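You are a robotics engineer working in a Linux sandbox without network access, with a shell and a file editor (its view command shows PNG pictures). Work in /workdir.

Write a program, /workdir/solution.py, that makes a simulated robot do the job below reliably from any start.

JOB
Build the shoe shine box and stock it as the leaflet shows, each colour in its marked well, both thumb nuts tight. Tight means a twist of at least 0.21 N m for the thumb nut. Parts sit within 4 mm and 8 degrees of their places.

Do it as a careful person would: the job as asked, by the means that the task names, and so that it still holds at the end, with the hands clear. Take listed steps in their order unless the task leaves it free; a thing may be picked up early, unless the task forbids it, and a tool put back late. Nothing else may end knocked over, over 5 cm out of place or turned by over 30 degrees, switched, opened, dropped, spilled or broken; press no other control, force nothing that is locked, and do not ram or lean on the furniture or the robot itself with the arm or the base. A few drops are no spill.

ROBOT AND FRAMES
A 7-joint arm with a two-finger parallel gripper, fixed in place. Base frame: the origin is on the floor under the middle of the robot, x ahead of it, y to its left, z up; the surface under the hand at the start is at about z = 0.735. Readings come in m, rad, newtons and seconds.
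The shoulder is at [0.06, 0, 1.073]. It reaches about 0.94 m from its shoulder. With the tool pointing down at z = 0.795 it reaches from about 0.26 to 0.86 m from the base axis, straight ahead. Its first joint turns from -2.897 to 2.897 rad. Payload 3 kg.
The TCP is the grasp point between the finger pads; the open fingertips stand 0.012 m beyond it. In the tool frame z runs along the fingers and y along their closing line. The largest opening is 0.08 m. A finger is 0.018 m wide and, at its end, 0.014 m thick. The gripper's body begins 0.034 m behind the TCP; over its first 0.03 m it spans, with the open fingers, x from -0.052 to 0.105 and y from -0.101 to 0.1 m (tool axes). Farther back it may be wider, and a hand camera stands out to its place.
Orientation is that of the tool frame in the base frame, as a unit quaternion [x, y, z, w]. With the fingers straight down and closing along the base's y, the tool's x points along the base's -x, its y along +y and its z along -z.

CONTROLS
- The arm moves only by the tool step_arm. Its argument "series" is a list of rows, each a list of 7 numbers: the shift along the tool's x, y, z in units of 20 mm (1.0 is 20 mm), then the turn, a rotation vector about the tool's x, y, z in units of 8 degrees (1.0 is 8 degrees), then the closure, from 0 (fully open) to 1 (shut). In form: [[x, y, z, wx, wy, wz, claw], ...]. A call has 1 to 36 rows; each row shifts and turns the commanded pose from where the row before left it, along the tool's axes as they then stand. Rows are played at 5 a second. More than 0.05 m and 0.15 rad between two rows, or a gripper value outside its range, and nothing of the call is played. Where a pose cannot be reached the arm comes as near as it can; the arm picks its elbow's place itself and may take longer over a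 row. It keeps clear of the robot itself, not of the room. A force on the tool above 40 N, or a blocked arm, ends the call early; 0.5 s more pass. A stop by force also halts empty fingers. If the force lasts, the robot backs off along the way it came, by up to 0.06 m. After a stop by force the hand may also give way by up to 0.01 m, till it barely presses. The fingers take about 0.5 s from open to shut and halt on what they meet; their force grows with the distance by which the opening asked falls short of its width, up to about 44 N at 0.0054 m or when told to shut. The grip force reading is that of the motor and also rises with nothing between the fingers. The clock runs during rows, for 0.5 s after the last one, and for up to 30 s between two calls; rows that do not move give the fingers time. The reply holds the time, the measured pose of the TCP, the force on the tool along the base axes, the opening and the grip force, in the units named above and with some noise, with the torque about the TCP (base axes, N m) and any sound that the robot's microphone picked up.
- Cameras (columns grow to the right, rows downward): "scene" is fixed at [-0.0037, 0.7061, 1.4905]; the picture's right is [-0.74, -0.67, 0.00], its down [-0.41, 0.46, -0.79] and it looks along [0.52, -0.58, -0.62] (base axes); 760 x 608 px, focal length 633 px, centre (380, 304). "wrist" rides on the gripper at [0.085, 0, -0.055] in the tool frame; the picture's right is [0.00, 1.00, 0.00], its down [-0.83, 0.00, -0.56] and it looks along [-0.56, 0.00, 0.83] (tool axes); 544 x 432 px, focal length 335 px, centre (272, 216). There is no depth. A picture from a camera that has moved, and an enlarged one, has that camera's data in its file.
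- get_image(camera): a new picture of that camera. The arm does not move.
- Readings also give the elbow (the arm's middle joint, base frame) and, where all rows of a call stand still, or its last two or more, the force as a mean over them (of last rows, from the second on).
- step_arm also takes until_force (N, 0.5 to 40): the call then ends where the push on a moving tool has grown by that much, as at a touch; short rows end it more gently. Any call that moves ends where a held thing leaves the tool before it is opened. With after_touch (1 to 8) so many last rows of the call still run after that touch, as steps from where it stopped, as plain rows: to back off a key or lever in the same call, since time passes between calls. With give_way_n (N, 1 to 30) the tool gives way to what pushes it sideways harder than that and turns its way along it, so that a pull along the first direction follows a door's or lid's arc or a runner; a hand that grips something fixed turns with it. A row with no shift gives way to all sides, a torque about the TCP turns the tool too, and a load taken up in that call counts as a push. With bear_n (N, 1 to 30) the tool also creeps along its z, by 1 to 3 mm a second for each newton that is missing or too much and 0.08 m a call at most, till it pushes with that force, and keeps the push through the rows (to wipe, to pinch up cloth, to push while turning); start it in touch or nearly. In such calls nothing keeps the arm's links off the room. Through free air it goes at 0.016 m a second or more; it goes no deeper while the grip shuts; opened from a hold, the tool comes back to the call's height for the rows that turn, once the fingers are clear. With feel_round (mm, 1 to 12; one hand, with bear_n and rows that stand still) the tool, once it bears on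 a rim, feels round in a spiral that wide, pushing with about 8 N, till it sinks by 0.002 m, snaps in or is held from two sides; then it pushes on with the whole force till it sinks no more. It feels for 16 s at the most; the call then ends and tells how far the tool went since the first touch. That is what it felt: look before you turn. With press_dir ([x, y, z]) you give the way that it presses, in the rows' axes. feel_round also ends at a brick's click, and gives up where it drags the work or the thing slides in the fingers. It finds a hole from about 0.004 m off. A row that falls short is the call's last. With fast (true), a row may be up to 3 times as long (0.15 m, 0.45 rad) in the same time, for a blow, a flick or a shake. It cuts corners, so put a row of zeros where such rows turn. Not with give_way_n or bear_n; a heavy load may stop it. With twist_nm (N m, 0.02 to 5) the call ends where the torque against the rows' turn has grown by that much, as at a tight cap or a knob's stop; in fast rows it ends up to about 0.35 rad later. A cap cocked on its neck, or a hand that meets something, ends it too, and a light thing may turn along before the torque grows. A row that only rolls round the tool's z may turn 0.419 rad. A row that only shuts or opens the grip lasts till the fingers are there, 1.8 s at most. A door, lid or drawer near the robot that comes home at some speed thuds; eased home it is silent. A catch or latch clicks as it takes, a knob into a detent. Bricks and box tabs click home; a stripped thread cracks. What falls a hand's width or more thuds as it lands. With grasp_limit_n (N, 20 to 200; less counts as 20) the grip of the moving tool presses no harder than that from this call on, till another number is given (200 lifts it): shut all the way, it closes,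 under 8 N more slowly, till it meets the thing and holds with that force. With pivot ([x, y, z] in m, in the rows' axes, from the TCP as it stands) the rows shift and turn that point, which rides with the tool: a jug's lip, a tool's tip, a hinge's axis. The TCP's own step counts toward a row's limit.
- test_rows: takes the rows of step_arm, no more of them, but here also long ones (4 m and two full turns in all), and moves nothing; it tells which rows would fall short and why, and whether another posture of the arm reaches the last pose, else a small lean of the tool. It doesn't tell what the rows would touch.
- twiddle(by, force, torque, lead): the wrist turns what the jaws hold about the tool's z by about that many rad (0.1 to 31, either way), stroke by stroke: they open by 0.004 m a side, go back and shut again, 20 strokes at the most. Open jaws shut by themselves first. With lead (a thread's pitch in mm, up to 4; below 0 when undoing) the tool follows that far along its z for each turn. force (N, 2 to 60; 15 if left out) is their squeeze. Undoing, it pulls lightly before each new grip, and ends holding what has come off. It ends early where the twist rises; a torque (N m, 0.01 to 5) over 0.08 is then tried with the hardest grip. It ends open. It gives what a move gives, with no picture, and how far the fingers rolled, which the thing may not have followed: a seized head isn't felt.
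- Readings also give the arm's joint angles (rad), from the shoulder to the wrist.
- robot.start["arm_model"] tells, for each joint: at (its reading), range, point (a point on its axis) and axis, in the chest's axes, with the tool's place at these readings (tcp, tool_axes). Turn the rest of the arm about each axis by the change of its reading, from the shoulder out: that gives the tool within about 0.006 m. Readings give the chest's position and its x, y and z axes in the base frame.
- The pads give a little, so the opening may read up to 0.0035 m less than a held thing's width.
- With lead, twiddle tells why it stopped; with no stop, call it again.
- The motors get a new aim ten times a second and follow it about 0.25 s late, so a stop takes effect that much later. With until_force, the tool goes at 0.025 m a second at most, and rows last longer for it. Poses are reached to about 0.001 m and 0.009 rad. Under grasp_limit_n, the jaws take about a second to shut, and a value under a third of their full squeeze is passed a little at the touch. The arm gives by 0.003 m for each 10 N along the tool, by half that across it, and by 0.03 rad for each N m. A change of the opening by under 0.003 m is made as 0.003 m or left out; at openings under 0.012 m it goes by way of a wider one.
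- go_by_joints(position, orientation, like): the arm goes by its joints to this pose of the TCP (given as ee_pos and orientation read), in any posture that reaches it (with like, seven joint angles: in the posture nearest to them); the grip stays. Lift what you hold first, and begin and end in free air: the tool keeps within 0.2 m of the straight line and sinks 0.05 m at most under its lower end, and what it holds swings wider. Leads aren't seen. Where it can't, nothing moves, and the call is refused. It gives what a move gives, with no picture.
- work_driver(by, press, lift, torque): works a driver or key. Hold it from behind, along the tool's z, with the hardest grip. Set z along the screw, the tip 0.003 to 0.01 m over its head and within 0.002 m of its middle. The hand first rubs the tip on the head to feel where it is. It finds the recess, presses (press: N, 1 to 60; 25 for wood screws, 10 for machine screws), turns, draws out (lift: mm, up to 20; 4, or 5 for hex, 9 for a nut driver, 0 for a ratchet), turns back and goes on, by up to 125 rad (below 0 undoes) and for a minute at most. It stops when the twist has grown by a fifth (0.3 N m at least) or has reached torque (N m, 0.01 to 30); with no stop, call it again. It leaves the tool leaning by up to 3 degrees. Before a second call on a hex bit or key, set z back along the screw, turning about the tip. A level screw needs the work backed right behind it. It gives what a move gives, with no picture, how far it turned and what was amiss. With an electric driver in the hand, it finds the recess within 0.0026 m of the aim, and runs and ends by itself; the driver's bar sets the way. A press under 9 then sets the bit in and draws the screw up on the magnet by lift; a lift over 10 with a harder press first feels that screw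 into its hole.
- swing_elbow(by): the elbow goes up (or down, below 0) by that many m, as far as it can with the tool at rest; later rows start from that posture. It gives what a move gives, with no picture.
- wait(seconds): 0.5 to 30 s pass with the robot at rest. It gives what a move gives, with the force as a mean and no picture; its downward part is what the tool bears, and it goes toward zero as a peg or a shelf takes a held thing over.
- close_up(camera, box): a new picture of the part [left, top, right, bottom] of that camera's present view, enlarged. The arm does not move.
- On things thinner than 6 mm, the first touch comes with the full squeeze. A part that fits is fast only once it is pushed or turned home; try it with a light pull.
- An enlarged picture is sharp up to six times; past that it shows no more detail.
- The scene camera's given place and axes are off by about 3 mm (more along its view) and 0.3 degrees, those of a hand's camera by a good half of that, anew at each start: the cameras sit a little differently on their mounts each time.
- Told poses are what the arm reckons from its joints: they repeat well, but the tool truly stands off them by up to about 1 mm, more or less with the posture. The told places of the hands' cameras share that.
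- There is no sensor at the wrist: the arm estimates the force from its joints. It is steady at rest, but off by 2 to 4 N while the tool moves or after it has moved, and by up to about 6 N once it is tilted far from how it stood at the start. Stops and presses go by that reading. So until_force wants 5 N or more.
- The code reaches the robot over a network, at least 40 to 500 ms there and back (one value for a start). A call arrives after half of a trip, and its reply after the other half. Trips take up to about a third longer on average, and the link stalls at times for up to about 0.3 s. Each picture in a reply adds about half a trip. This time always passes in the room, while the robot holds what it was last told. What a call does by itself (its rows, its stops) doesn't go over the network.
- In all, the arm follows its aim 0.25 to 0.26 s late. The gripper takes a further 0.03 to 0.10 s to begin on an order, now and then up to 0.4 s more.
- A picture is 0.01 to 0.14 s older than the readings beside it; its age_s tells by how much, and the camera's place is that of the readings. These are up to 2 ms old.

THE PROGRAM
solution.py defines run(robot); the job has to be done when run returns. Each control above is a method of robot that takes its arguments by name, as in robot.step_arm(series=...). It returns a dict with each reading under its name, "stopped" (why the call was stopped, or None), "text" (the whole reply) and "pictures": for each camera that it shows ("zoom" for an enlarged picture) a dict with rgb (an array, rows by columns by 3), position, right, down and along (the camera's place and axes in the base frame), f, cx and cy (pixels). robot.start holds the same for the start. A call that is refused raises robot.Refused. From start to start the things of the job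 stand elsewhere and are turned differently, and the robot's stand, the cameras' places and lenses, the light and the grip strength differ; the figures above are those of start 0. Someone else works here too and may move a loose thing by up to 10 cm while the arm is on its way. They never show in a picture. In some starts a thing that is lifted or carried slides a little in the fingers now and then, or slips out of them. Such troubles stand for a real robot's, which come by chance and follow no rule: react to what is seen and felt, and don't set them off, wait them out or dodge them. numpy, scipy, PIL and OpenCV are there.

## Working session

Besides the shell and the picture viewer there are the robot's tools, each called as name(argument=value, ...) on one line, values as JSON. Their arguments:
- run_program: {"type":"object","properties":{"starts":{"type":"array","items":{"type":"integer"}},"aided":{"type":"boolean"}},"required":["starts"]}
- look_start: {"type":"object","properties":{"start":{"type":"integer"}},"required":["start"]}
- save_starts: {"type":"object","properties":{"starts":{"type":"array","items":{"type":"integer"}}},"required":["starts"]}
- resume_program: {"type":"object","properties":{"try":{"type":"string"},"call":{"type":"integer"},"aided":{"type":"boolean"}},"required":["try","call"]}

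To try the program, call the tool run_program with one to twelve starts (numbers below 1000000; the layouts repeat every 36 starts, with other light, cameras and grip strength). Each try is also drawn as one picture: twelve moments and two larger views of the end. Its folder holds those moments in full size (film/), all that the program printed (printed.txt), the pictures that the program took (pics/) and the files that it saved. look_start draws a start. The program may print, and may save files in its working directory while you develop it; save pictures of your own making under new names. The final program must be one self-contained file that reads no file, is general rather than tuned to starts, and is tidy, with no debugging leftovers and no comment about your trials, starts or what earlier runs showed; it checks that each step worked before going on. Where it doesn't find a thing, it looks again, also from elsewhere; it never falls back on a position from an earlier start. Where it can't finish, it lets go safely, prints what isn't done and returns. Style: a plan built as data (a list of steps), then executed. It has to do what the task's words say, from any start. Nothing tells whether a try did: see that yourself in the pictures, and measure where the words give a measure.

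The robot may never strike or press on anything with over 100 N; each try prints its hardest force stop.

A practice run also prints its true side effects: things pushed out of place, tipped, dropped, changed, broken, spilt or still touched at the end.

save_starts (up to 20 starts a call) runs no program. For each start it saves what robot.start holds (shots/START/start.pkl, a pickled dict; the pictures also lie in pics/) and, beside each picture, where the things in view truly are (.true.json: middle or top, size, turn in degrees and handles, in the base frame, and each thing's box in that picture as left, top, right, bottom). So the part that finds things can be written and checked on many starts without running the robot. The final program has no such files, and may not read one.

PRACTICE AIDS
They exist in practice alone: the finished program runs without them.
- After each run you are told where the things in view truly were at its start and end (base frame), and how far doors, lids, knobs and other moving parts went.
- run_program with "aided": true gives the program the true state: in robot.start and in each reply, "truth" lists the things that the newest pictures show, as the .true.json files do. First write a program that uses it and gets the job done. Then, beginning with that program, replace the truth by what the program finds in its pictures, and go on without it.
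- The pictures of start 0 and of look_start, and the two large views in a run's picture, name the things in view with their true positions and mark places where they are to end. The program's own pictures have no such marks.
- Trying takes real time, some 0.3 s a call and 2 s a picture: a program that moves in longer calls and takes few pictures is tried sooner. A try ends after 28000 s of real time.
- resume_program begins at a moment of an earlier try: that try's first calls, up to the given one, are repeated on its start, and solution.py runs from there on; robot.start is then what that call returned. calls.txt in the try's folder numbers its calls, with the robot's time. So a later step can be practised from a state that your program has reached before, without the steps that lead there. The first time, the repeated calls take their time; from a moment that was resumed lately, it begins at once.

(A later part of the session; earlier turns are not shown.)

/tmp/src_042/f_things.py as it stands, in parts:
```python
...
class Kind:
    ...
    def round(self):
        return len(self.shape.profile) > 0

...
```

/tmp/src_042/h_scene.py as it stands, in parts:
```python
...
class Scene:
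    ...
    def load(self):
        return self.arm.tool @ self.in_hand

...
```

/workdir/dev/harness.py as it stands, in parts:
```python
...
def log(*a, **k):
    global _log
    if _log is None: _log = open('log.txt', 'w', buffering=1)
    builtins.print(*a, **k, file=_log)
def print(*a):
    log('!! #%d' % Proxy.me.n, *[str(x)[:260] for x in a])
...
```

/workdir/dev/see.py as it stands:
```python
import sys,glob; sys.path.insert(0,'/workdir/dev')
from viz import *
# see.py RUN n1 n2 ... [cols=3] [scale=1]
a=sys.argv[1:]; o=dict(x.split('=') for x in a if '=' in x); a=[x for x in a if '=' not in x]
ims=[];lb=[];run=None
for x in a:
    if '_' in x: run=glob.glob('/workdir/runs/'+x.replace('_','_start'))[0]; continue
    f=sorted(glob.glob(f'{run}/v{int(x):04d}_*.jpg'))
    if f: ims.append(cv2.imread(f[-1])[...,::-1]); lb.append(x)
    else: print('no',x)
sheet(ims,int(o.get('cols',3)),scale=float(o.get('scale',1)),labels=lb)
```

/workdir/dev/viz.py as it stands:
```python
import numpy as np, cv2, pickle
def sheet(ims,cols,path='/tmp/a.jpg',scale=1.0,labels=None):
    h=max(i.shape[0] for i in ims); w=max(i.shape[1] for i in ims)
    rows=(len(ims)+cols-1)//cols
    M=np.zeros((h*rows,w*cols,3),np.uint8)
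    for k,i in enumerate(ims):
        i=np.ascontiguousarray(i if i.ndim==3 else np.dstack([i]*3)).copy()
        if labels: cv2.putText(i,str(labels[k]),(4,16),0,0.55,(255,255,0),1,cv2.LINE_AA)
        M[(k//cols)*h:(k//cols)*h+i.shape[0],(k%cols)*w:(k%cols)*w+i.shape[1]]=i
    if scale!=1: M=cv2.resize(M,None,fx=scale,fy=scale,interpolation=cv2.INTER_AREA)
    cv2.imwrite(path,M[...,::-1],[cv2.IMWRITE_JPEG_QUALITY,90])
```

```bash
cd /workdir; for s in 114 128; do echo == $s; sed -n '/STEP 4/,$p' runs/042_start$s/log.txt | grep -v -E 'refit |locate ' | cut -c1-210 | head -60; done
```

```text
== 114
STEP 4 white a bottle into its well call 190 cpu 64
   #199 advance white bottle at [436.3 154.3 14.9 | -0.22 127.37 126.59] cpu 66
!! #199 make room white bottle
!! #199 set aside cream dauber
   #205 advance cream dauber at [368.5 159.6 0.6 | -0.13 0.02 43.22] cpu 161
!  #205 take cream dauber cost 0.1 gap 38 hold [-0.0 0.0 68.0 | 0.00 -0.00 0.00] tool z [-0. -0. -1.]
   #213 shut gap 23.0 force [ 0.43 -0.02  2.62]
   T #214 held cream dauber in tool [-0.5  0.6 24.9], believed [ 0.   0.  24.2] tilt 0
   #215 lifted gap 23.0
   #215 gap 23.0
!! #215 set down cream dauber
   #216 load q0.58 n102 [-0.7 0.1 0.0 | 0.31 0.00 -0.00]
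   #220 load q0.57 n102 [0.1 -0.1 -0.0 | -0.05 -0.04 -0.00]
   #222 release at [324.6 -134.9 9.2 | -0.15 -0.12 43.34] force [ 0.1 -1.5  5.9]
   #234 advance white bottle at [436.3 154.1 14.9 | -0.23 127.35 126.62] cpu 164
!  #234 take white bottle cost 24.0 gap 44 hold [-6.8 0.0 33.2 | -0.00 -105.00 -0.00] tool z [ 0.18  0.18 -0.97]
   #242 shut gap 28.9 force [-0.14 -0.85 -0.65]
   T #243 held white bottle in tool [-11.4   0.9  10.9], believed [-10.4   0.    9.8] tilt 90
   #244 lifted gap 28.9
   #244 gap 28.9
!! #244 set down white bottle
   #245 load q0.75 n77 [-0.4 -0.2 0.6 | -0.00 0.71 0.00]
   #246 step_arm: stopped in row 8: the held thing left the tool; the commanded pose is now the measured one [0.2, -1.8, 0.0] [0.26, 0.25, -0.11]
   T #246 white bottle moved [0.877, 0.218, 0.779] -> [0.886, 0.092, 0.753] tilt 90 -> 97 yaw 137.0 -> 5.0 (tcp [0.87 0.21 0.94])
!! #246 lost white bottle near [0.88 0.22 0.86]
!! #246 a bottle into its well: the white bottle has left the fingers
   T #247 white bottle moved [0.886, 0.092, 0.753] -> [0.92, 0.077, 0.75] tilt 97 -> 90 yaw 5.0 -> -5.0 (tcp [0.87 0.21 0.94])
STEP 4 white a bottle into its well call 247 cpu 177
   T #248 white bottle moved [0.92, 0.077, 0.75] -> [0.987, 0.071, 0.75] tilt 90 -> 90 yaw -5.0 -> -4.0 (tcp [0.87 0.21 0.94])
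!! #259 lost white bottle near [0.88 0.22 0.86]
   #268 identify ['white bottle [0.99 0.07 0.75] t91']
   #286 advance white bottle at [644.5 132.8 15.8 | 36.13 -106.28 -104.06] cpu 186
!! #286 make room white bottle
!! #286 a bottle into its well: there is no way to take the white bottle
STEP 4 white a bottle into its well call 287 cpu 273
   #299 advance white bottle at [644.7 133.0 15.5 | 36.20 -106.11 -104.05] cpu 274
!! #299 make room white bottle
!! #299 a bottle into its well: there is no way to take the white bottle
STEP 4 white a bottle into its well call 300 cpu 355
   #312 advance white bottle at [644.4 132.9 15.7 | 36.10 -106.22 -104.11] cpu 357
!! #312 make room white bottle
!! #312 a bottle into its well: there is no way to take the white bottle
STEP 4 white a bottle into its well call 313 cpu 442
   #325 advance white bottle at [644.6 132.9 15.7 | 36.12 -106.31 -104.06] cpu 443
!! #325 make room white bottle
!! #325 a bottle into its well: there is no way to take the white bottle
STEP 4 white a bottle into its well call 326 cpu 532
   #338 advance white bottle at [644.4 132.7 16.0 | 36.13 -106.24 -104.08] cpu 534
!! #338 make room white bottle
!! #338 a bottle into its well: there is no way to take the white bottle
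STEP 4 white a bottle into its well call 339 cpu 620
   #351 advance white bottle at [644.7 132.9 15.7 | 36.16 -106.14 -104.08] cpu 621
!! #351 make room white bottle
!! #351 a bottle into its well: there is no way to take the white bottle
STEP 4 white a bottle into its well call 352 cpu 708
   #364 advance white bottle at [644.5 132.9 15.5 | 36.18 -106.09 -104.08] cpu 710
!! #364 make room white bottle
!! #364 a bottle into its well: there is no way to take the white bottle
!! #367 Not done: a bottle into its well; a bottle into its well; a dauber into its well; a dauber into its well; a dauber into its well; checking the stock; the far side panel, cleats inward; the near side pan
left [4, 5, 6, 7, 8, 9, 10, 11, 12, 13, 14, 15, 16, 17, 18, 19, 20, 21, 22] calls 367 cpu 796
== 128
STEP 4 white a bottle into its well call 159 cpu 62
   #168 advance white bottle at [471.2 127.8 15.5 | 3.90 125.76 124.82] cpu 63
!! #168 make room white bottle
!! #168 set aside brown dauber
   #174 advance brown dauber at [415.3 53.9 8.7 | -0.08 -0.03 41.53] cpu 155
!  #174 take brown dauber cost 0.0 gap 38 hold [-0.0 0.0 68.0 | 0.00 -0.00 0.00] tool z [-0.  0. -1.]
   #182 shut gap 22.7 force [-1.23  0.03  1.  ]
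   T #183 held brown dauber in tool [-0.9  0.7 23.7], believed [ 0.   0.  24.2] tilt 0
   #184 lifted gap 22.7
   #184 gap 22.7
!! #184 set down brown dauber
   #185 load q0.49 n98 [-0.1 0.1 -0.0 | 0.24 -0.32 0.00]
   #189 load q0.66 n98 [0.1 -0.1 -0.0 | -0.01 -0.13 0.00]
   #191 release at [395.9 -163.4 9.3 | -0.08 -0.23 41.22] force [-0.9 -0.7  6.2]
   #203 advance white bottle at [471.0 127.7 15.6 | 3.90 125.86 124.72] cpu 158
!! #203 make room white bottle
!! #203 set aside brown dauber
   #209 advance brown dauber at [395.7 -163.4 9.3 | -0.08 -0.03 41.22] cpu 254
!  #209 take brown dauber cost 0.0 gap 38 hold [-0.0 0.0 68.0 | 0.00 -0.00 0.00] tool z [-0. -0. -1.]
   #217 shut gap 22.7 force [-0.44 -0.15  1.56]
   T #218 held brown dauber in tool [-0.6  0.5 23.9], believed [ 0.   0.  24.2] tilt 0
   #219 lifted gap 22.7
   #219 gap 22.7
!! #219 set down brown dauber
   #220 load q0.49 n98 [0.0 0.1 -0.0 | 0.26 -0.25 -0.00]
   #224 load q0.53 n98 [0.0 -0.2 -0.0 | -0.08 -0.09 0.00]
   #226 release at [371.2 -61.8 8.8 | 0.01 -0.20 41.35] force [-0.6  1.2  2.8]
   #238 advance white bottle at [471.1 127.8 15.3 | 3.86 125.72 124.89] cpu 257
!! #238 make room white bottle
!! #238 set aside brown dauber
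   #244 advance brown dauber at [371.0 -61.8 9.5 | -0.08 -0.03 41.35] cpu 323
!  #244 take brown dauber cost 0.0 gap 38 hold [-0.0 0.0 68.0 | 0.00 -0.00 0.00] tool z [-0.  0. -1.]
   #252 shut gap 22.7 force [-0.86 -0.3   1.17]
   T #253 held brown dauber in tool [ 0.   0.5 24.1], believed [ 0.   0.  24.2] tilt 0
   #254 lifted gap 22.7
   #254 gap 22.7
!! #254 set down brown dauber
   #255 load q0.47 n98 [-0.1 -0.3 -0.0 | -0.05 -0.12 -0.00]
   #259 load q0.56 n98 [0.1 0.3 -0.0 | 0.16 -0.09 -0.00]
   #261 step_arm: stopped in row 16: the force on the tool changed by as much as was asked; the commanded pose now lies on the r [0.3, 0.2, 1.5] [0.01, -0.13, 0.22]
   #261 release at [306.5 -133.2 8.8 | 0.06 -0.11 41.05] force [0.3 0.2 1.5]
   #273 advance white bottle at [471.0 127.5 15.7 | 3.92 125.87 124.69] cpu 325
!  #273 take white bottle cost 20.4 gap 44 hold [4.9 0.0 13.1 | 0.00 135.00 0.00] tool z [ 0.5   0.49 -0.71]
   T #280 white bottle moved [0.937, 0.157, 0.75] -> [1.019, 0.12, 0.75] tilt 90 -> 90 yaw 135.0 -> -86.0 (tcp [0.91 0.13 0.79])
!! #281 a bottle into its well: the white bottle is not where it was
STEP 4 white a bottle into its well call 282 cpu 342
!! #297 lost white bottle near [0.94 0.16 0.75]
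   #306 identify ['white bottle [1.02 0.12 0.75] t91']
   #315 advance white bottle at [528.1 166.6 15.4 | 41.70 101.81 101.56] cpu 347
!! #315 make room white bottle
!! #315 a bottle into its well: there is no way to take the white bottle
STEP 4 white a bottle into its well call 316 cpu 443
   #328 advance white bottle at [528.2 166.6 15.6 | 41.67 101.83 101.59] cpu 445
!! #328 make room white bottle
!! #328 a bottle into its well: there is no way to take the white bottle
STEP 4 white a bottle into its well call 329 cpu 545
   #341 advance white bottle at [527.9 166.5 15.6 | 41.70 101.80 101.57] cpu 547
!! #341 make room white bottle
!! #341 a bottle into its well: there is no way to take the white bottle
STEP 4 white a bottle into its well call 342 cpu 646
```

```bash
cd /workdir; for s in 109 112 119 120 121 122 123 127 129 132; do echo == $s; grep -h -E '^!!' runs/042_start$s/log.txt | cut -c1-150; done
```

```text
== 109
!! #174 set down white bottle
!! #808 The box is built and stocked, and both nuts are tight.
== 112
!! #171 set down white bottle
!! #813 The box is built and stocked, and both nuts are tight.
== 119
!! #239 set down brown dauber
!! #651 lost yellow thumb nut near [ 0.56 -0.23  0.85]
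!! #651 a thumb nut onto its stud: the yellow thumb nut has left the fingers
!! #851 The box is built and stocked, and both nuts are tight.
== 120
!! #203 set down blue bottle
!! #860 The box is built and stocked, and both nuts are tight.
== 121
!! #245 set down brown dauber
!! #439 set down red side panel
!! #851 The box is built and stocked, and both nuts are tight.
== 122
!! #206 set down blue bottle
!! #317 lost cream dauber near [ 0.67 -0.03  0.97]
!! #317 a dauber into its well: the cream dauber has left the fingers
!! #859 The box is built and stocked, and both nuts are tight.
== 123
!! #180 set down white bottle
!! #327 lost cream dauber near [0.74 0.23 0.98]
!! #327 a dauber into its well: the cream dauber has left the fingers
!! #358 make room cream dauber
!! #358 push cream dauber gap 80 n 1 move [323.8 -130.5 1.3 | -0.25 -0.04 59.00]
!! #370 set down cream dauber
!! #399 set down cream dauber
!! #557 set down red side panel
!! #605 the near side panel, cleats inward: the red side panel stops 20 mm over its seat
!! #825 lost yellow thumb nut near [0.48 0.11 0.83]
!! #825 a thumb nut onto its stud: the yellow thumb nut has left the fingers
!! #851 lost yellow thumb nut near [0.48 0.11 0.77]
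!! #851 a thumb nut onto its stud: the yellow thumb nut has left the fingers
!! #1063 The box is built and stocked, and both nuts are tight.
== 127
!! #197 make room blue bottle
!! #197 push blue bottle gap 80 n 1 move [-45.7 200.4 -0.4 | -0.04 -0.13 -59.00]
!! #209 set down blue bottle
!! #232 lost blue bottle near [0.59 0.16 0.76]
!! #849 The box is built and stocked, and both nuts are tight.
== 129
!! #211 set down blue bottle
!! #312 make room cream dauber
!! #312 push cream dauber gap 80 n 1 move [-24.3 218.4 -0.5 | 0.08 -0.06 -30.00]
!! #324 set down cream dauber
!! #863 The box is built and stocked, and both nuts are tight.
== 132
!! #215 set down blue bottle
!! #381 a dauber into its well: the black dauber stops 10 mm over its seat
!! #399 a dauber into its well: the black dauber stops 10 mm over its seat
!! #402 set down black dauber
!! #521 set down red side panel
!! #942 The box is built and stocked, and both nuts are tight.
```

```bash
cd /workdir; grep -E '#27[3-9]|#28[01]' runs/042_start128/log.txt | cut -c1-200; sed -n 274,282p runs/042_start128/calls.txt | cut -c1-150; python dev/see.py 042_128 272 306 cols=4
```

```text
   #273 refit white bottle q0.67 n418 [0.1 0.4 -0.3 | 0.16 -0.06 0.00] tilt 90
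   #273 locate white bottle q0.67 n418 [0.1 0.4 -0.3 | 0.16 -0.06 0.00] tilt 90
   #273 advance white bottle at [471.0 127.5 15.7 | 3.92 125.87 124.69] cpu 325
!  #273 take white bottle cost 20.4 gap 44 hold [4.9 0.0 13.1 | 0.00 135.00 0.00] tool z [ 0.5   0.49 -0.71]
   #279 refit white bottle q0.61 n120 [1.1 -0.5 0.3 | 0.02 -0.58 -0.00] tilt 91
   #279 refit white bottle q0.62 n534 [0.1 -0.1 0.1 | 0.02 -0.03 0.00] tilt 91
   T #280 white bottle moved [0.937, 0.157, 0.75] -> [1.019, 0.12, 0.75] tilt 90 -> 90 yaw 135.0 -> -86.0 (tcp [0.91 0.13 0.79])
   #281 refit white bottle q0.04 n130 [-1.1 -2.1 -0.2 | -0.57 -0.90 -0.00] tilt 91
!! #281 a bottle into its well: the white bottle is not where it was
274 558.6 s step_arm
275 559.7 s go_by_joints
276 564.1 s go_by_joints
277 565.2 s go_by_joints
278 566.4 s wait
279 566.6 s close_up
280 569.6 s step_arm
281 569.8 s close_up
282 570.1 s get_image
no 272
no 306Traceback (most recent call last):
  File "/workdir/dev/see.py", line 11, in <module>
    sheet(ims,int(o.get('cols',3)),scale=float(o.get('scale',1)),labels=lb)
    ~~~~~^^^^^^^^^^^^^^^^^^^^^^^^^^^^^^^^^^^^^^^^^^^^^^^^^^^^^^^^^^^^^^^^^^
  File "/workdir/dev/viz.py", line 3, in sheet
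    h=max(i.shape[0] for i in ims); w=max(i.shape[1] for i in ims)
ValueError: max() iterable argument is empty
```

View /tmp/a.jpg

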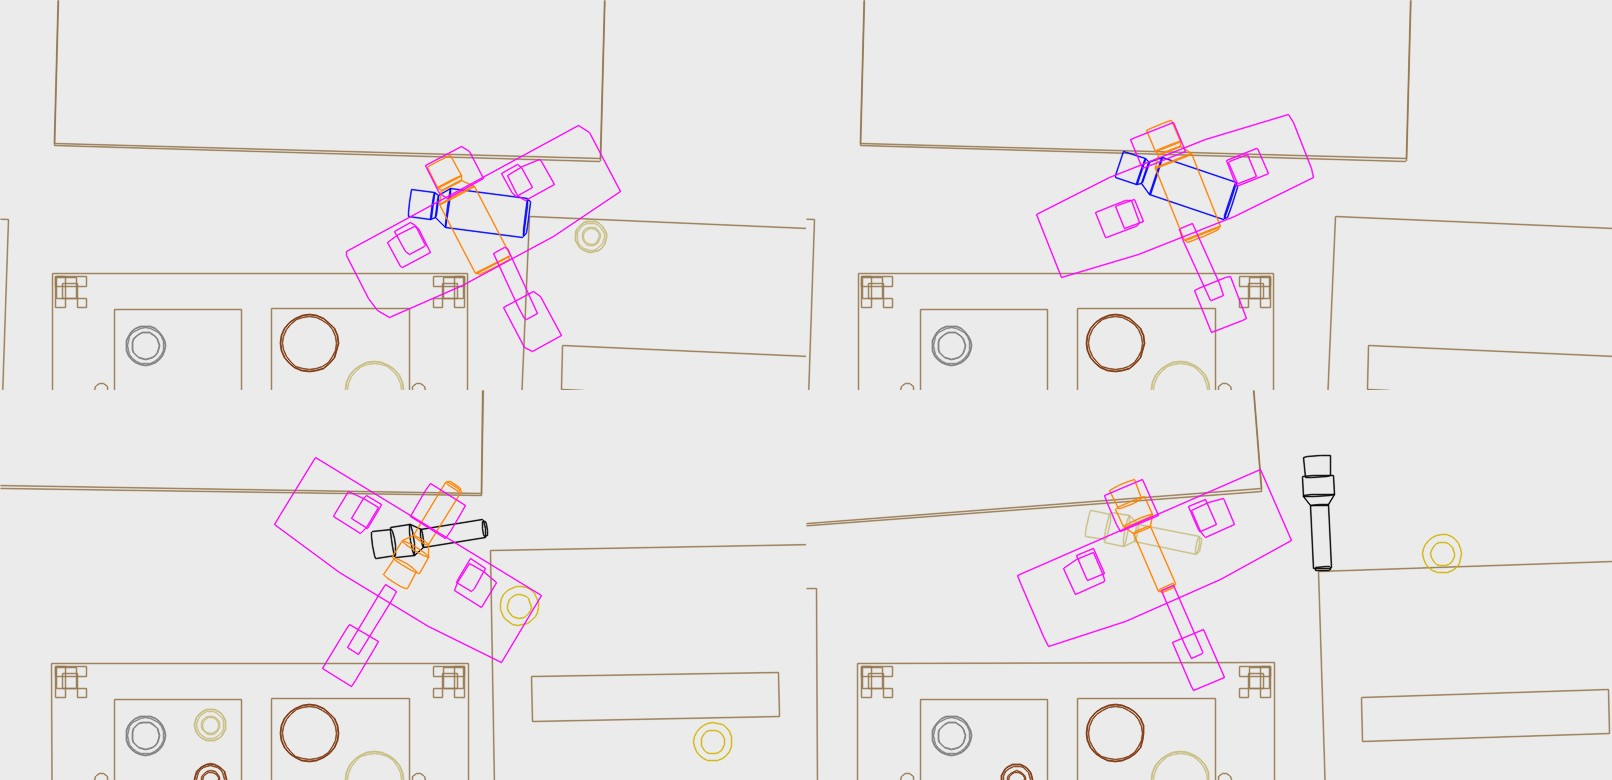

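```bash
cd /workdir; cat dev/see.py; ls runs/042_start128/pics | sed -n '/^27[0-9]/p;/^28[0-9]/p;/^30[0-9]/p;/^31[0-5]/p' | grep png | tr '\n' ' '; python dev/see.py 042_128 279 281 282 315 cols=2
```

```text
import sys,glob; sys.path.insert(0,'/workdir/dev')
from viz import *
# see.py RUN n1 n2 ... [cols=3] [scale=1]
a=sys.argv[1:]; o=dict(x.split('=') for x in a if '=' in x); a=[x for x in a if '=' not in x]
ims=[];lb=[];run=None
for x in a:
    if '_' in x: run=glob.glob('/workdir/runs/'+x.replace('_','_start'))[0]; continue
    f=sorted(glob.glob(f'{run}/v{int(x):04d}_*.jpg'))
    if f: ims.append(cv2.imread(f[-1])[...,::-1]); lb.append(x)
    else: print('no',x)
sheet(ims,int(o.get('cols',3)),scale=float(o.get('scale',1)),labels=lb)
270_zoom.png 274_zoom.png 277_zoom.png 281_zoom.png 283_zoom.png 288_wrist.png 301_zoom.png 304_zoom.png 307_zoom.png 314_zoom.png no 282
```

View /tmp/a.jpg

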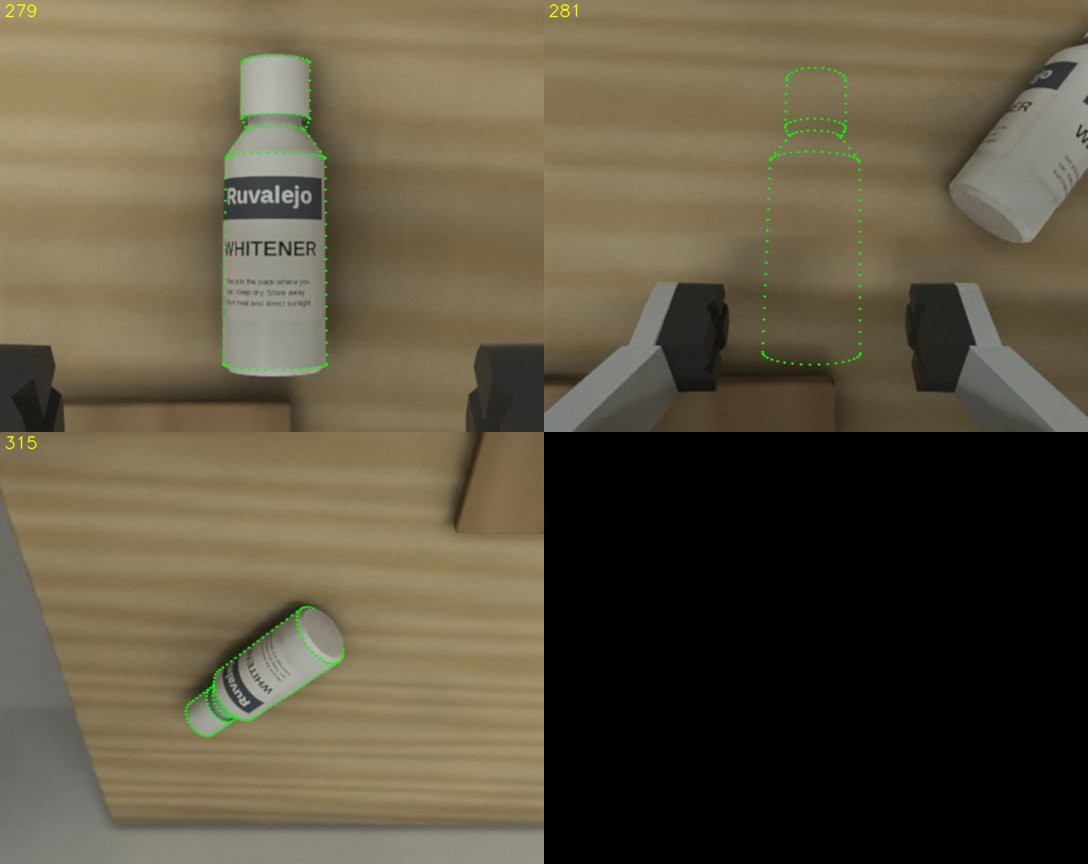

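```bash
cd /workdir; cat > /tmp/s1.py <<'E'
import glob,re,json,numpy as np
n=0; ev=[]
for f in sorted(glob.glob('runs/0[2-4]*_start*/log.txt')):
    L=open(f).read().split('\n')
    if L and L[0].startswith('resumed'): continue
    steps=sum(l.startswith('STEP') for l in L)
    if steps<8: continue
    if any('FORCED' in l for l in L): continue
    n+=1
    moved=[l for l in L if 'is not where it was' in l]
    left=[l for l in L if 'has left the fingers' in l]
    ev.append((f.split('/')[1],steps,len(moved),len(left)))
print(n,'runs; with moved',sum(e[2]>0 for e in ev),'with drops',sum(e[3]>0 for e in ev),'drops',sum(e[3] for e in ev))
print([e for e in ev if e[2]])
R=[]
for s in range(36):
    for f in glob.glob(f'shots/{s}/pics/*scene.true.json'):
        d=json.load(open(f)); d=d if isinstance(d,list) else d.get('things',d)
        r=sorted([(round(float(np.hypot(t['centre'][0]-0.06,t['centre'][1])),2),t['name'],t.get('tilt',0)) for t in d if 'centre' in t and any(k in t['name'] for k in('tin','bottle','dauber','nut'))])[::-1]
        print(s,[x for x in r if x[0]>0.8])
E
python /tmp/s1.py
```

```text
58 runs; with moved 7 with drops 24 drops 42
[('026_start11', 10, 1, 0), ('032_start32', 24, 1, 0), ('032_start35', 24, 1, 0), ('032_start37', 24, 1, 0), ('033_start92', 26, 1, 3), ('042_start114', 13, 1, 1), ('042_start128', 12, 1, 0)]
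0 []
1 []
2 [(0.82, 'cream dauber', 0)]
3 [(0.82, 'cream dauber', 0), (0.81, 'brown dauber', 0)]
4 [(0.88, 'thumb nut', 0)]
5 []
6 [(0.85, 'white bottle', 90)]
7 [(0.86, 'brown dauber', 0), (0.81, 'thumb nut', 0)]
8 []
9 [(0.85, 'black dauber', 0), (0.81, 'white bottle', 0)]
10 []
11 []
12 []
13 [(0.84, 'black dauber', 0), (0.83, 'brown dauber', 87)]
14 [(0.84, 'brown dauber', 0)]
15 []
16 []
17 []
18 []
19 [(0.86, 'cream polish tin', 0)]
20 [(0.89, 'white bottle', 90)]
21 [(0.86, 'cream dauber', 85), (0.83, 'brown polish tin', 0)]
22 [(0.84, 'white bottle', 0), (0.83, 'thumb nut', 0)]
23 [(0.82, 'white bottle', 0)]
24 []
25 []
26 []
27 [(0.84, 'brown dauber', 0)]
28 [(0.87, 'black dauber', 0)]
29 []
30 [(0.84, 'brown dauber', 0), (0.82, 'blue bottle', 0)]
31 []
32 []
33 [(0.87, 'brown dauber', 0), (0.81, 'black dauber', 85)]
34 []
35 [(0.87, 'thumb nut', 0)]
```

```bash
cd /workdir; cat src/g_plan.py
```

```text
# ---------------------------------------------------------------------------------------------- planning

HIGH = TABLE + 0.19
SLACK = 3.5 * MM


def hand_points(gap):
    """Points of the hand in the tool's frame, and the room that each one takes."""
    rows = [np.column_stack([carry(T, shape.skin), np.full(len(shape.skin), 0 if shape is FINGER else 2 * MM)])
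            for shape, T in [*hand_pieces(pose(), gap), (CAMERA, pose())]]
    wrist = np.array([(0, 0, -150, 48), (0, -58, -135, 40), (0, 55, -122, 18)]) * MM
    return np.concatenate([*rows, wrist])


def part_points(shape):
    return np.column_stack([shape.skin[::3], np.zeros(len(shape.skin[::3]))])


def clearance(poses, spheres, solids, floor=TABLE, within=0.012):
    """For each pose, the least distance of its spheres (x, y, z, radius) from the floor and the solids (shape, pose)."""
    form, poses = poses.shape[:-2], poses.reshape(-1, 4, 4)
    least = np.zeros(len(poses))
    for first in range(0, len(poses), 200):
        some = poses[first:first + 200].astype(np.float32)
        x, y, z = (some[:, i, :3] @ spheres[:, :3].T.astype(np.float32) + some[:, i, 3:] for i in range(3))
        room = np.minimum(z - floor - spheres[:, 3], within)
        reach = (spheres[:, 3] + within).astype(np.float32)
        for shape, T in solids:
            corners = carry(T, shape.corners).astype(np.float32)
            low, high = corners.min(0), corners.max(0)
            at = np.nonzero((z < high[2] + reach) & (x > low[0] - reach) & (x < high[0] + reach)
                            & (y > low[1] - reach) & (y < high[1] + reach))
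            points, radii = carry(inverse(T), np.column_stack([x[at], y[at], z[at]])), spheres[at[1], 3]
            for group in (radii < 5 * MM, radii >= 5 * MM):
                if group.any():
                    where = at[0][group], at[1][group]
                    room[where] = np.minimum(room[where], shape.distance(points[group], within + radii[group].max()) - radii[group])
        least[first:first + 200] = room.min(1)
    return least.reshape(form)


def in_the_way(things, poses, spheres, margin=2 * MM):
    return [thing for thing in things if clearance(poses, spheres, [thing.solid], 0).min() < margin]


def arm_balls(chain, q):
    """The centres of balls, 52 mm in radius, that fill the wrist and the forearm."""
    tools, joints, axes = chain.forward(q)
    back = axes[:, 4] * np.sign((axes[:, 4] * (joints[:, 3] - joints[:, 4])).sum(1, keepdims=True))
    spots = np.array([(0, -20), (0, 30), (0, 78), (60, 68), (120, 45), (130, -5), (190, 0), (250, 0)]) * MM
    forearm = joints[:, None, 4] + spots @ np.stack([back, axes[:, 5]], 1)
    return np.concatenate([carry(tools, np.outer((-0.19, -0.245), Z)), forearm], 1)


def arm_clearance(chain, q, solids):
    """The least distance of the forearm and the wrist from the table and the solids."""
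    return clearance(pose(arm_balls(chain, q)), np.array([[0, 0, 0, 0.052]]), solids, within=0.04).min(1)


def way_up(tools):
    """The direction in which the open fingers leave what they straddle: upwards, and backwards too if they lean far."""
    closing, along = tools[..., :3, 1], tools[..., :3, 2]
    return unit(Z - closing * closing[..., 2:] - 0.6 * along * (along[..., 2:] > -0.68))


def rise(tools, spheres, least):
    """How far each tool has to rise for its spheres to pass over everything."""
    lowest = (tools[..., 2, :3] @ spheres[:, :3].T - spheres[:, 3]).min(-1) + tools[..., 2, 3]
    return np.maximum(HIGH - lowest, least)


def stances(chain, tools, gap, solids, lift):
    """The cost of standing at each tool pose, having come down from lift above it."""
    form, tools = tools.shape[:-2], tools.reshape(-1, 4, 4)
    costs = np.full(len(tools), np.inf)
    ok = np.flatnonzero((tools[:, 2, 2] < -0.3) & (np.abs(tools[:, 2, 1]) < 0.65))
    room = clearance(tools[ok], hand_points(gap), solids)
    ok, room = ok[room > 0.8 * MM], room[room > 0.8 * MM]
    if len(ok):
        q, joints = chain.postures(tools[ok])
        ok, room, q, joints = (v[joints > 0.05] for v in (ok, room, q, joints))
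    if len(ok):
        above, reached = chain.solve(shifted(tools[ok], lift * way_up(tools[ok])), q, 12)
        joints, camera_low = np.minimum(joints, chain.room(above)), np.minimum(np.arcsin(tools[ok, 2, 0]), 0)
        cost = (3 * np.maximum(1 - room / (6 * MM), 0) ** 2 + 0.4 * (1 - room / 0.012) + 5 * np.maximum(1 - joints / 0.45, 0) ** 2
                + 0.03 * (q[:, 6] ** 2 + q[:, 4] ** 2) + 1 + tools[ok, 2, 2] + 2 * camera_low ** 2)
        costs[ok] = np.where(reached & (joints > 0.05) & (arm_clearance(chain, q, solids) > 5 * MM), cost, np.inf)
    return costs.reshape(form)


def pickings(chain, tools, gap, solids):
    """The same for taking a thing, which the camera has to see from above."""
    costs, sighted = np.full(tools.shape[:-2], np.inf), tools[..., 2, 0] > -0.45
    costs[sighted] = stances(chain, tools[sighted], gap, solids, 0.19)
    return costs


def column(tool):
    """The tool poses on the ways to and from this one, with open fingers and with a load."""
    return shifted(tool, np.concatenate([np.outer(np.array([0, 8, 18, 32, 50, 75, 110]) * MM, way) for way in (way_up(tool), Z)]))


def column_clear(tool, gap, solids):
    return clearance(column(tool), hand_points(gap), solids).min() > 0.5 * MM


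def placements(chain, span, hold, goals, solids, drops):
    """The cost of each hold (first axis) for putting the part at each goal, with the tool poses and drops for it."""
    tools = goals @ hold[:, None]
    costs, chosen = np.full(tools.shape[:2], np.inf), np.zeros(tools.shape[:2])
    for drop in drops:
        todo = costs > 2
        cost = stances(chain, shifted(tools[todo], drop * Z), span + 2 * SLACK, solids, 0.17) + drop / (5 * MM)
        chosen[todo] = np.where(cost < costs[todo], drop, chosen[todo])
        costs[todo] = np.minimum(cost, costs[todo])
    return costs, shifted(tools, chosen[..., None] * Z), chosen


def best_placement(costs, tools, span, solids):
    for index in np.argsort(costs)[:12]:
        if np.isfinite(costs[index]) and column_clear(tools[index], span + 2 * SLACK, solids):
            return index
    return None


# Goals are poses for a part, with their costs, the drops from which it may be let go and the grips that may bring it there.
Goals = namedtuple("Goals", "poses costs drops grips")
Move = namedtuple("Move", "cost tool end gap hold grips")


def usable_grips(kind, goals, low=-1, high=20):
    """Of the holds with costs from low to high, those that clear the part itself and point down at some goal."""
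    for width, span, holds, costs in goals.grips:
        usable = (costs > low) & (costs <= high) & ((goals.poses @ holds[:, None])[..., 2, 2].min(1) < -0.3)
        usable[usable] = clearance(holds[usable], hand_points(span + 2 * SLACK), [(kind.shape, pose())], -1) > 1.5 * MM
        if usable.any():
            yield Grips(width, span, holds[usable], costs[usable])


def best_move(chain, kind, T, grips, goals, solids, bound):
    """The cheapest move below the bound, by one of these grips, that takes a part from T to one of the goals; or None."""
    _, span, holds, hold_costs = grips
    tools, gaps = T @ kind.twins @ holds[:, None], np.minimum(span + 2 * np.array([7 * MM, SLACK]), OPEN)
    options = np.array([pickings(chain, tools, gap, solids) + extra for gap, extra in zip(gaps, (0, 1.5))])
    live = np.flatnonzero(options.min((0, 2)) + hold_costs < bound)
    if len(live) == 0:
        return None
    costs, ends, _ = placements(chain, span, holds[live], goals.poses, solids, goals.drops)
    costs += goals.costs
    totals = options[:, live] + (costs.min(1) + hold_costs[live])[:, None]
    for index in np.argsort(totals, axis=None)[:40]:
        narrow, row, turned = np.unravel_index(index, totals.shape)
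        tool = tools[live[row], turned]
        if totals.flat[index] >= bound:
            break
        end = best_placement(costs[row], ends[row], span, solids) if column_clear(tool, gaps[narrow], solids) else None
        if end is not None:
            return Move(totals.flat[index], tool, ends[row, end], gaps[narrow], holds[live[row]], grips)
    return None


def plan_pick(chain, kind, T, goals, solids):
    """The best way to take a part at T so that it can be put at one of the goals, or None. Cheap holds are weighed first."""
    best, limits = None, (-1, 1.3, 2.5, 4, 5.5, 20)
    for low, high in zip(limits, limits[1:]):
        for grips in usable_grips(kind, goals, low, high):
            best = best_move(chain, kind, T, grips, goals, solids, best.cost if best else 99) or best
        if best and best.cost < high + 1.2:
            break
    return best


def free_motions(kind, T, motions, solids):
    """The first of the motions, as far as the part at T has room for them."""
    room = clearance(shifted(np.array([pose(), *motions]) @ T, 2 * MM * Z), part_points(kind.shape), solids, 0, 2 * MM)
    return motions[np.minimum.accumulate(room[1:]) > min(room[0], 0) - 0.5 * MM]


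def turns_about(hub, angles):
    return pose(hub) @ spin(angles) @ pose(-hub)


def shoves(kind, T):
    """The ways to push a part from T: the level motions that it goes through, the spot that is pushed and the first direction."""
    axis, centre = 2 if kind.round else 0, place(T, kind.shape.middle)
    yaw, length = heading(T[:3, axis]), np.ptp(kind.shape.corners[:, axis]) * np.hypot(*T[:2, axis])
    for way in level(yaw + around(4 if length > 0.05 else 8)):
        yield pose(np.outer(np.arange(0.008, 0.125, 0.008), way)), centre, way
    for end, sense in itertools.product((1, -1), repeat=2) if length > 0.05 and not kind.round else ():
        spot, hub = centre + np.outer((0.4, -0.3), end * length * level(yaw))
        yield turns_about(hub, sense * np.arange(0.008, 0.125, 0.008) / (0.7 * length)), spot, level(yaw + end * sense * np.pi / 2)


def stroke(chain, kind, T, shove, gap, solids):
    """The tool poses for as much of a shove as there is room for: first the start, then one for each motion.

    Both fingers push if the gap is shut, or else one of them.
    """
    (motions, spot, way), hand, part = shove, hand_points(gap), [(kind.shape, T)]
    motions, skin = free_motions(kind, T, motions, solids), carry(T, kind.shape.skin) - spot
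    skin = skin[np.abs(skin @ np.cross(Z, way)) < 0.01]
    if len(motions) == 0 or len(skin) == 0:
        return []
    rear = skin[skin @ way < (skin @ way).min() + 4 * MM]
    swing, lean, height, side = grid(around(32), np.array([0, 12, -12, 22, 32]) * DEG, (0.1, 0.5), (1, -1) if gap else (0,))
    axes = tool_axes(heading(way) + swing, lean)
    tips = carry(pose(R=axes), box((-9, 9), (-7, 7) if gap else (-14, 14), (12,)) * MM)
    lift = np.maximum(rear[:, 2].min() + height * np.ptp(rear[:, 2]), TABLE + 2 * MM - spot[2]) - tips[..., 2].min(1)
    starts = pose(spot + np.outer((skin @ way).min() - (tips @ way).max(1), way) + np.outer(lift, Z), axes)
    starts = starts @ pose(np.outer(side * (gap / 2 + 7 * MM), Y))
    ok = np.flatnonzero(clearance(starts, hand[::7], solids, within=MM) > -2 * MM)
    starts = shifted(starts[ok, None], np.outer(np.arange(1, -14, -1.5) * MM, way))
    apart = clearance(starts, hand[hand[:, 3] == 0][::2], part, 0, 4 * MM) > 2.5 * MM
    starts = starts[np.arange(len(ok)), apart.argmax(1)]
    costs = stances(chain, starts, gap, solids + part, 0.19) + (np.abs(np.sin(2 * swing)) + 2 * np.abs(lean) + height)[ok]
    starts, costs = (v[np.argsort(costs)[:min(np.isfinite(costs).sum(), 40)]] for v in (starts, costs))
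    tracks = shifted(starts[:, None], carry(np.array([pose(), *motions]), spot[None])[:, 0] - spot)
    tracks[:, 1:, :3, 3] += 3 * MM * (motions[:, :3, :3] @ way)
    free = np.minimum.accumulate(clearance(tracks, hand[::2], solids, within=2 * MM), 1) > MM
    for best in np.argsort(costs - free.sum(1))[:8]:
        track = tracks[best, free[best]]
        q, joints = chain.postures(track)
        track = track[np.logical_and.accumulate((joints > 0.05) & (arm_clearance(chain, q, solids) > 5 * MM))]
        if len(track) > 1 and column_clear(track[0], gap, solids + part) and column_clear(track[-1], gap, solids):
            return track
    return []


def grip_room(kind, T, goals, solids):
    """A function that tells, for poses to which a part at T may be slid, how much room the hand has to take it there."""
    options = []
    for _, span, holds, costs in usable_grips(kind, goals):
        hand, holds = hand_points(span + 3 * SLACK)[::3], (kind.twins @ holds[:, None]).reshape(-1, 4, 4)
        tools = T @ holds
        ok = (tools[:, 2, 2] < -0.6) & (tools[:, 2, 0] > -0.3) & (np.abs(tools[:, 2, 1]) < 0.14)
        ok[ok] = clearance(tools[ok], hand, []) > 0.8 * MM
        if ok.any():
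            apart = leaders(carry(tools[ok], np.array([0 * Z, 0.1 * X, 0.1 * Y])), tools[ok, 2, 0] / 2 - tools[ok, 2, 2], 0.025, 16)
            options.append((holds[ok][apart], hand))
    return lambda poses: np.max([np.full(len(poses), -1.0), *[clearance(poses[:, None] @ holds, hand, solids, 0).max(1)
                                                              for holds, hand in options]], 0)


# A push follows its track of tool poses with the fingers at a gap. With a track of one pose it is a snatch: the fingers shut there.
Push = namedtuple("Push", "track gap end")


def plan_snatch(chain, kind, T, solids):
    """The best way to take a lying stick with the fingers askew, so that it turns in them as they shut; or None."""
    if kind not in (BOTTLES, DAUBERS) or abs(T[2, 2]) > 0.4:
        return None
    (foot, _), (top, length), yaw = kind.shape.profile[0], kind.shape.profile[-1], heading(T[:3, 2])
    spots, skews = grid(np.linspace(0.26, 0.68, 7) * length, np.outer((30, 42, 50, 55, 59), (DEG, -DEG)).ravel())
    hubs = carry(T, np.outer(spots, Z))
    turns = [turns_about(hub, np.linspace(0, skew, 6)) for hub, skew in zip(hubs, skews)]
    touches = np.outer((foot, top), np.abs(np.tan(skews))) + 9 * MM / np.cos(skews)
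    costs = skews ** 2 + np.maximum(touches + 4 * MM - [spots, length - spots], 0).sum(0) / (2 * MM)
    costs -= [0.6 * len(free_motions(kind, T, some, solids)) for some in turns]
    way, flip, lean, roll, side, sink = grid(range(len(spots)), (0, np.pi), np.array([0, 10, -10, 20]) * DEG, np.array([0, 6, -6]) * DEG,
                                             np.array([0, 4, -4]) * MM, np.array([7, 4]) * MM)
    heights = np.maximum(-sink, TABLE + 2.5 * MM - hubs[way, 2]) + (12 * np.cos(lean) + 9 * np.abs(np.sin(lean))) * MM
    offsets, others = np.outer(side, level(yaw + np.pi / 2)), solids + [(kind.shape, T)]
    tools = pose(hubs[way] + offsets + np.outer(heights, Z), tool_axes(yaw + skews[way] + flip, lean)) @ spin(roll, X)
    costs = costs[way] + stances(chain, tools, OPEN, others, 0.19) + 60 * np.abs(side) + 4 * np.abs(roll) - 200 * sink
    best = best_placement(costs, tools, OPEN - 2 * SLACK, others)
    return None if best is None else Push(tools[[best]], OPEN, shifted(turns[way[best]][-1] @ T, offsets[best]))


def pushes(chain, kind, T, solids):
    """Every push from T, of every length; an open finger is tried where the shut ones don't get far."""
    for shove in shoves(kind, T):
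        track, gap = stroke(chain, kind, T, shove, 0, solids), 0
        if len(track) < 6:
            track, gap = max((track, 0), (stroke(chain, kind, T, shove, OPEN, solids), OPEN), key=lambda pair: len(pair[0]))
        yield from (Push(track[:n + 1], gap, shove[0][n - 1] @ T) for n in range(1, len(track)))


def plan_push(chain, kind, T, goals, solids):
    """A snatch, or the first of up to three pushes after which a part at T can be taken, or else has more room; or None."""
    room_at = grip_room(kind, T, goals, solids)
    front, fallback = [[]], (room_at(T[None])[0] + 2 * MM, None)
    for _ in range(3):
        for done in front[:5]:
            snatch = plan_snatch(chain, kind, done[-1].end if done else T, solids)
            if snatch:
                return [*done, snatch][0]
        series = [[*done, push] for done in front for push in pushes(chain, kind, done[-1].end if done else T, solids)]
        if not series:
            break
        ends = np.array([some[-1].end for some in series])
        rooms = room_at(ends)
        merits = rooms - 0.25 * MM * np.array([sum(len(push.track) for push in some) for some in series])
        marks = carry(ends, np.array([kind.shape.low, kind.shape.high]))
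        for best in leaders(marks, np.where(rooms > MM, merits, -np.inf), 0.015, 8):
            if plan_pick(chain, kind, ends[best], goals, solids):
                return series[best][0]
        fallback = max(fallback, (merits.max(), series[merits.argmax()][0]), key=lambda pair: pair[0])
        front = [series[i] for i in leaders(marks, merits, 0.02, 12)]
    return fallback[1]


def route(chain, start, goal, spheres, solids, floor):
    """Postures that lead from start to goal, raised and drawn in as far as needed to pass everything."""
    best = None
    for shoulder, elbow in ((0, 0), (0.12, 0), (0.3, 0.15), (0.3, 0), (0.5, 0.4), (0.55, 0.1), (0.8, 0.7)):
        offset = np.array([0, -shoulder, 0, elbow, 0, 0, 0])
        stops = np.clip([start, start + offset, goal + offset, goal] if shoulder else [start, goal], chain.low + 0.02, chain.high - 0.02)
        path = np.concatenate([np.linspace(a, b, 3 + int(np.abs(b - a).max() / 0.06)) for a, b in zip(stops, stops[1:])])
        room = np.minimum(clearance(chain.forward(path)[0], spheres, solids, floor, 0.03), arm_clearance(chain, path, solids))
        margin = room.min() - min(0.025, 0.8 * room[0], 0.8 * room[-1], room[0] - MM, room[-1] - MM)
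        if best is None or margin > best[0]:
            best = margin, stops
        if margin >= 0:
            break
    if best[0] < -0.015:
        raise Trouble("there is no clear way for the arm")
    return [q for a, b in zip(best[1], best[1][1:]) for q in legs(chain, a, b)]


def legs(chain, a, b):
    """Splits a move of the joints till each leg keeps the tool near a straight line."""
    points = chain.forward(np.linspace(a, b, 9))[0][:, :3, 3]
    off = points - np.linspace(points[0], points[-1], 9)
    if np.linalg.norm(off, axis=1).max() < 0.1 and points[:, 2].min() > points[[0, -1], 2].min() - 0.03:
        return [b]
    return legs(chain, a, (a + b) / 2) + legs(chain, (a + b) / 2, b)
```

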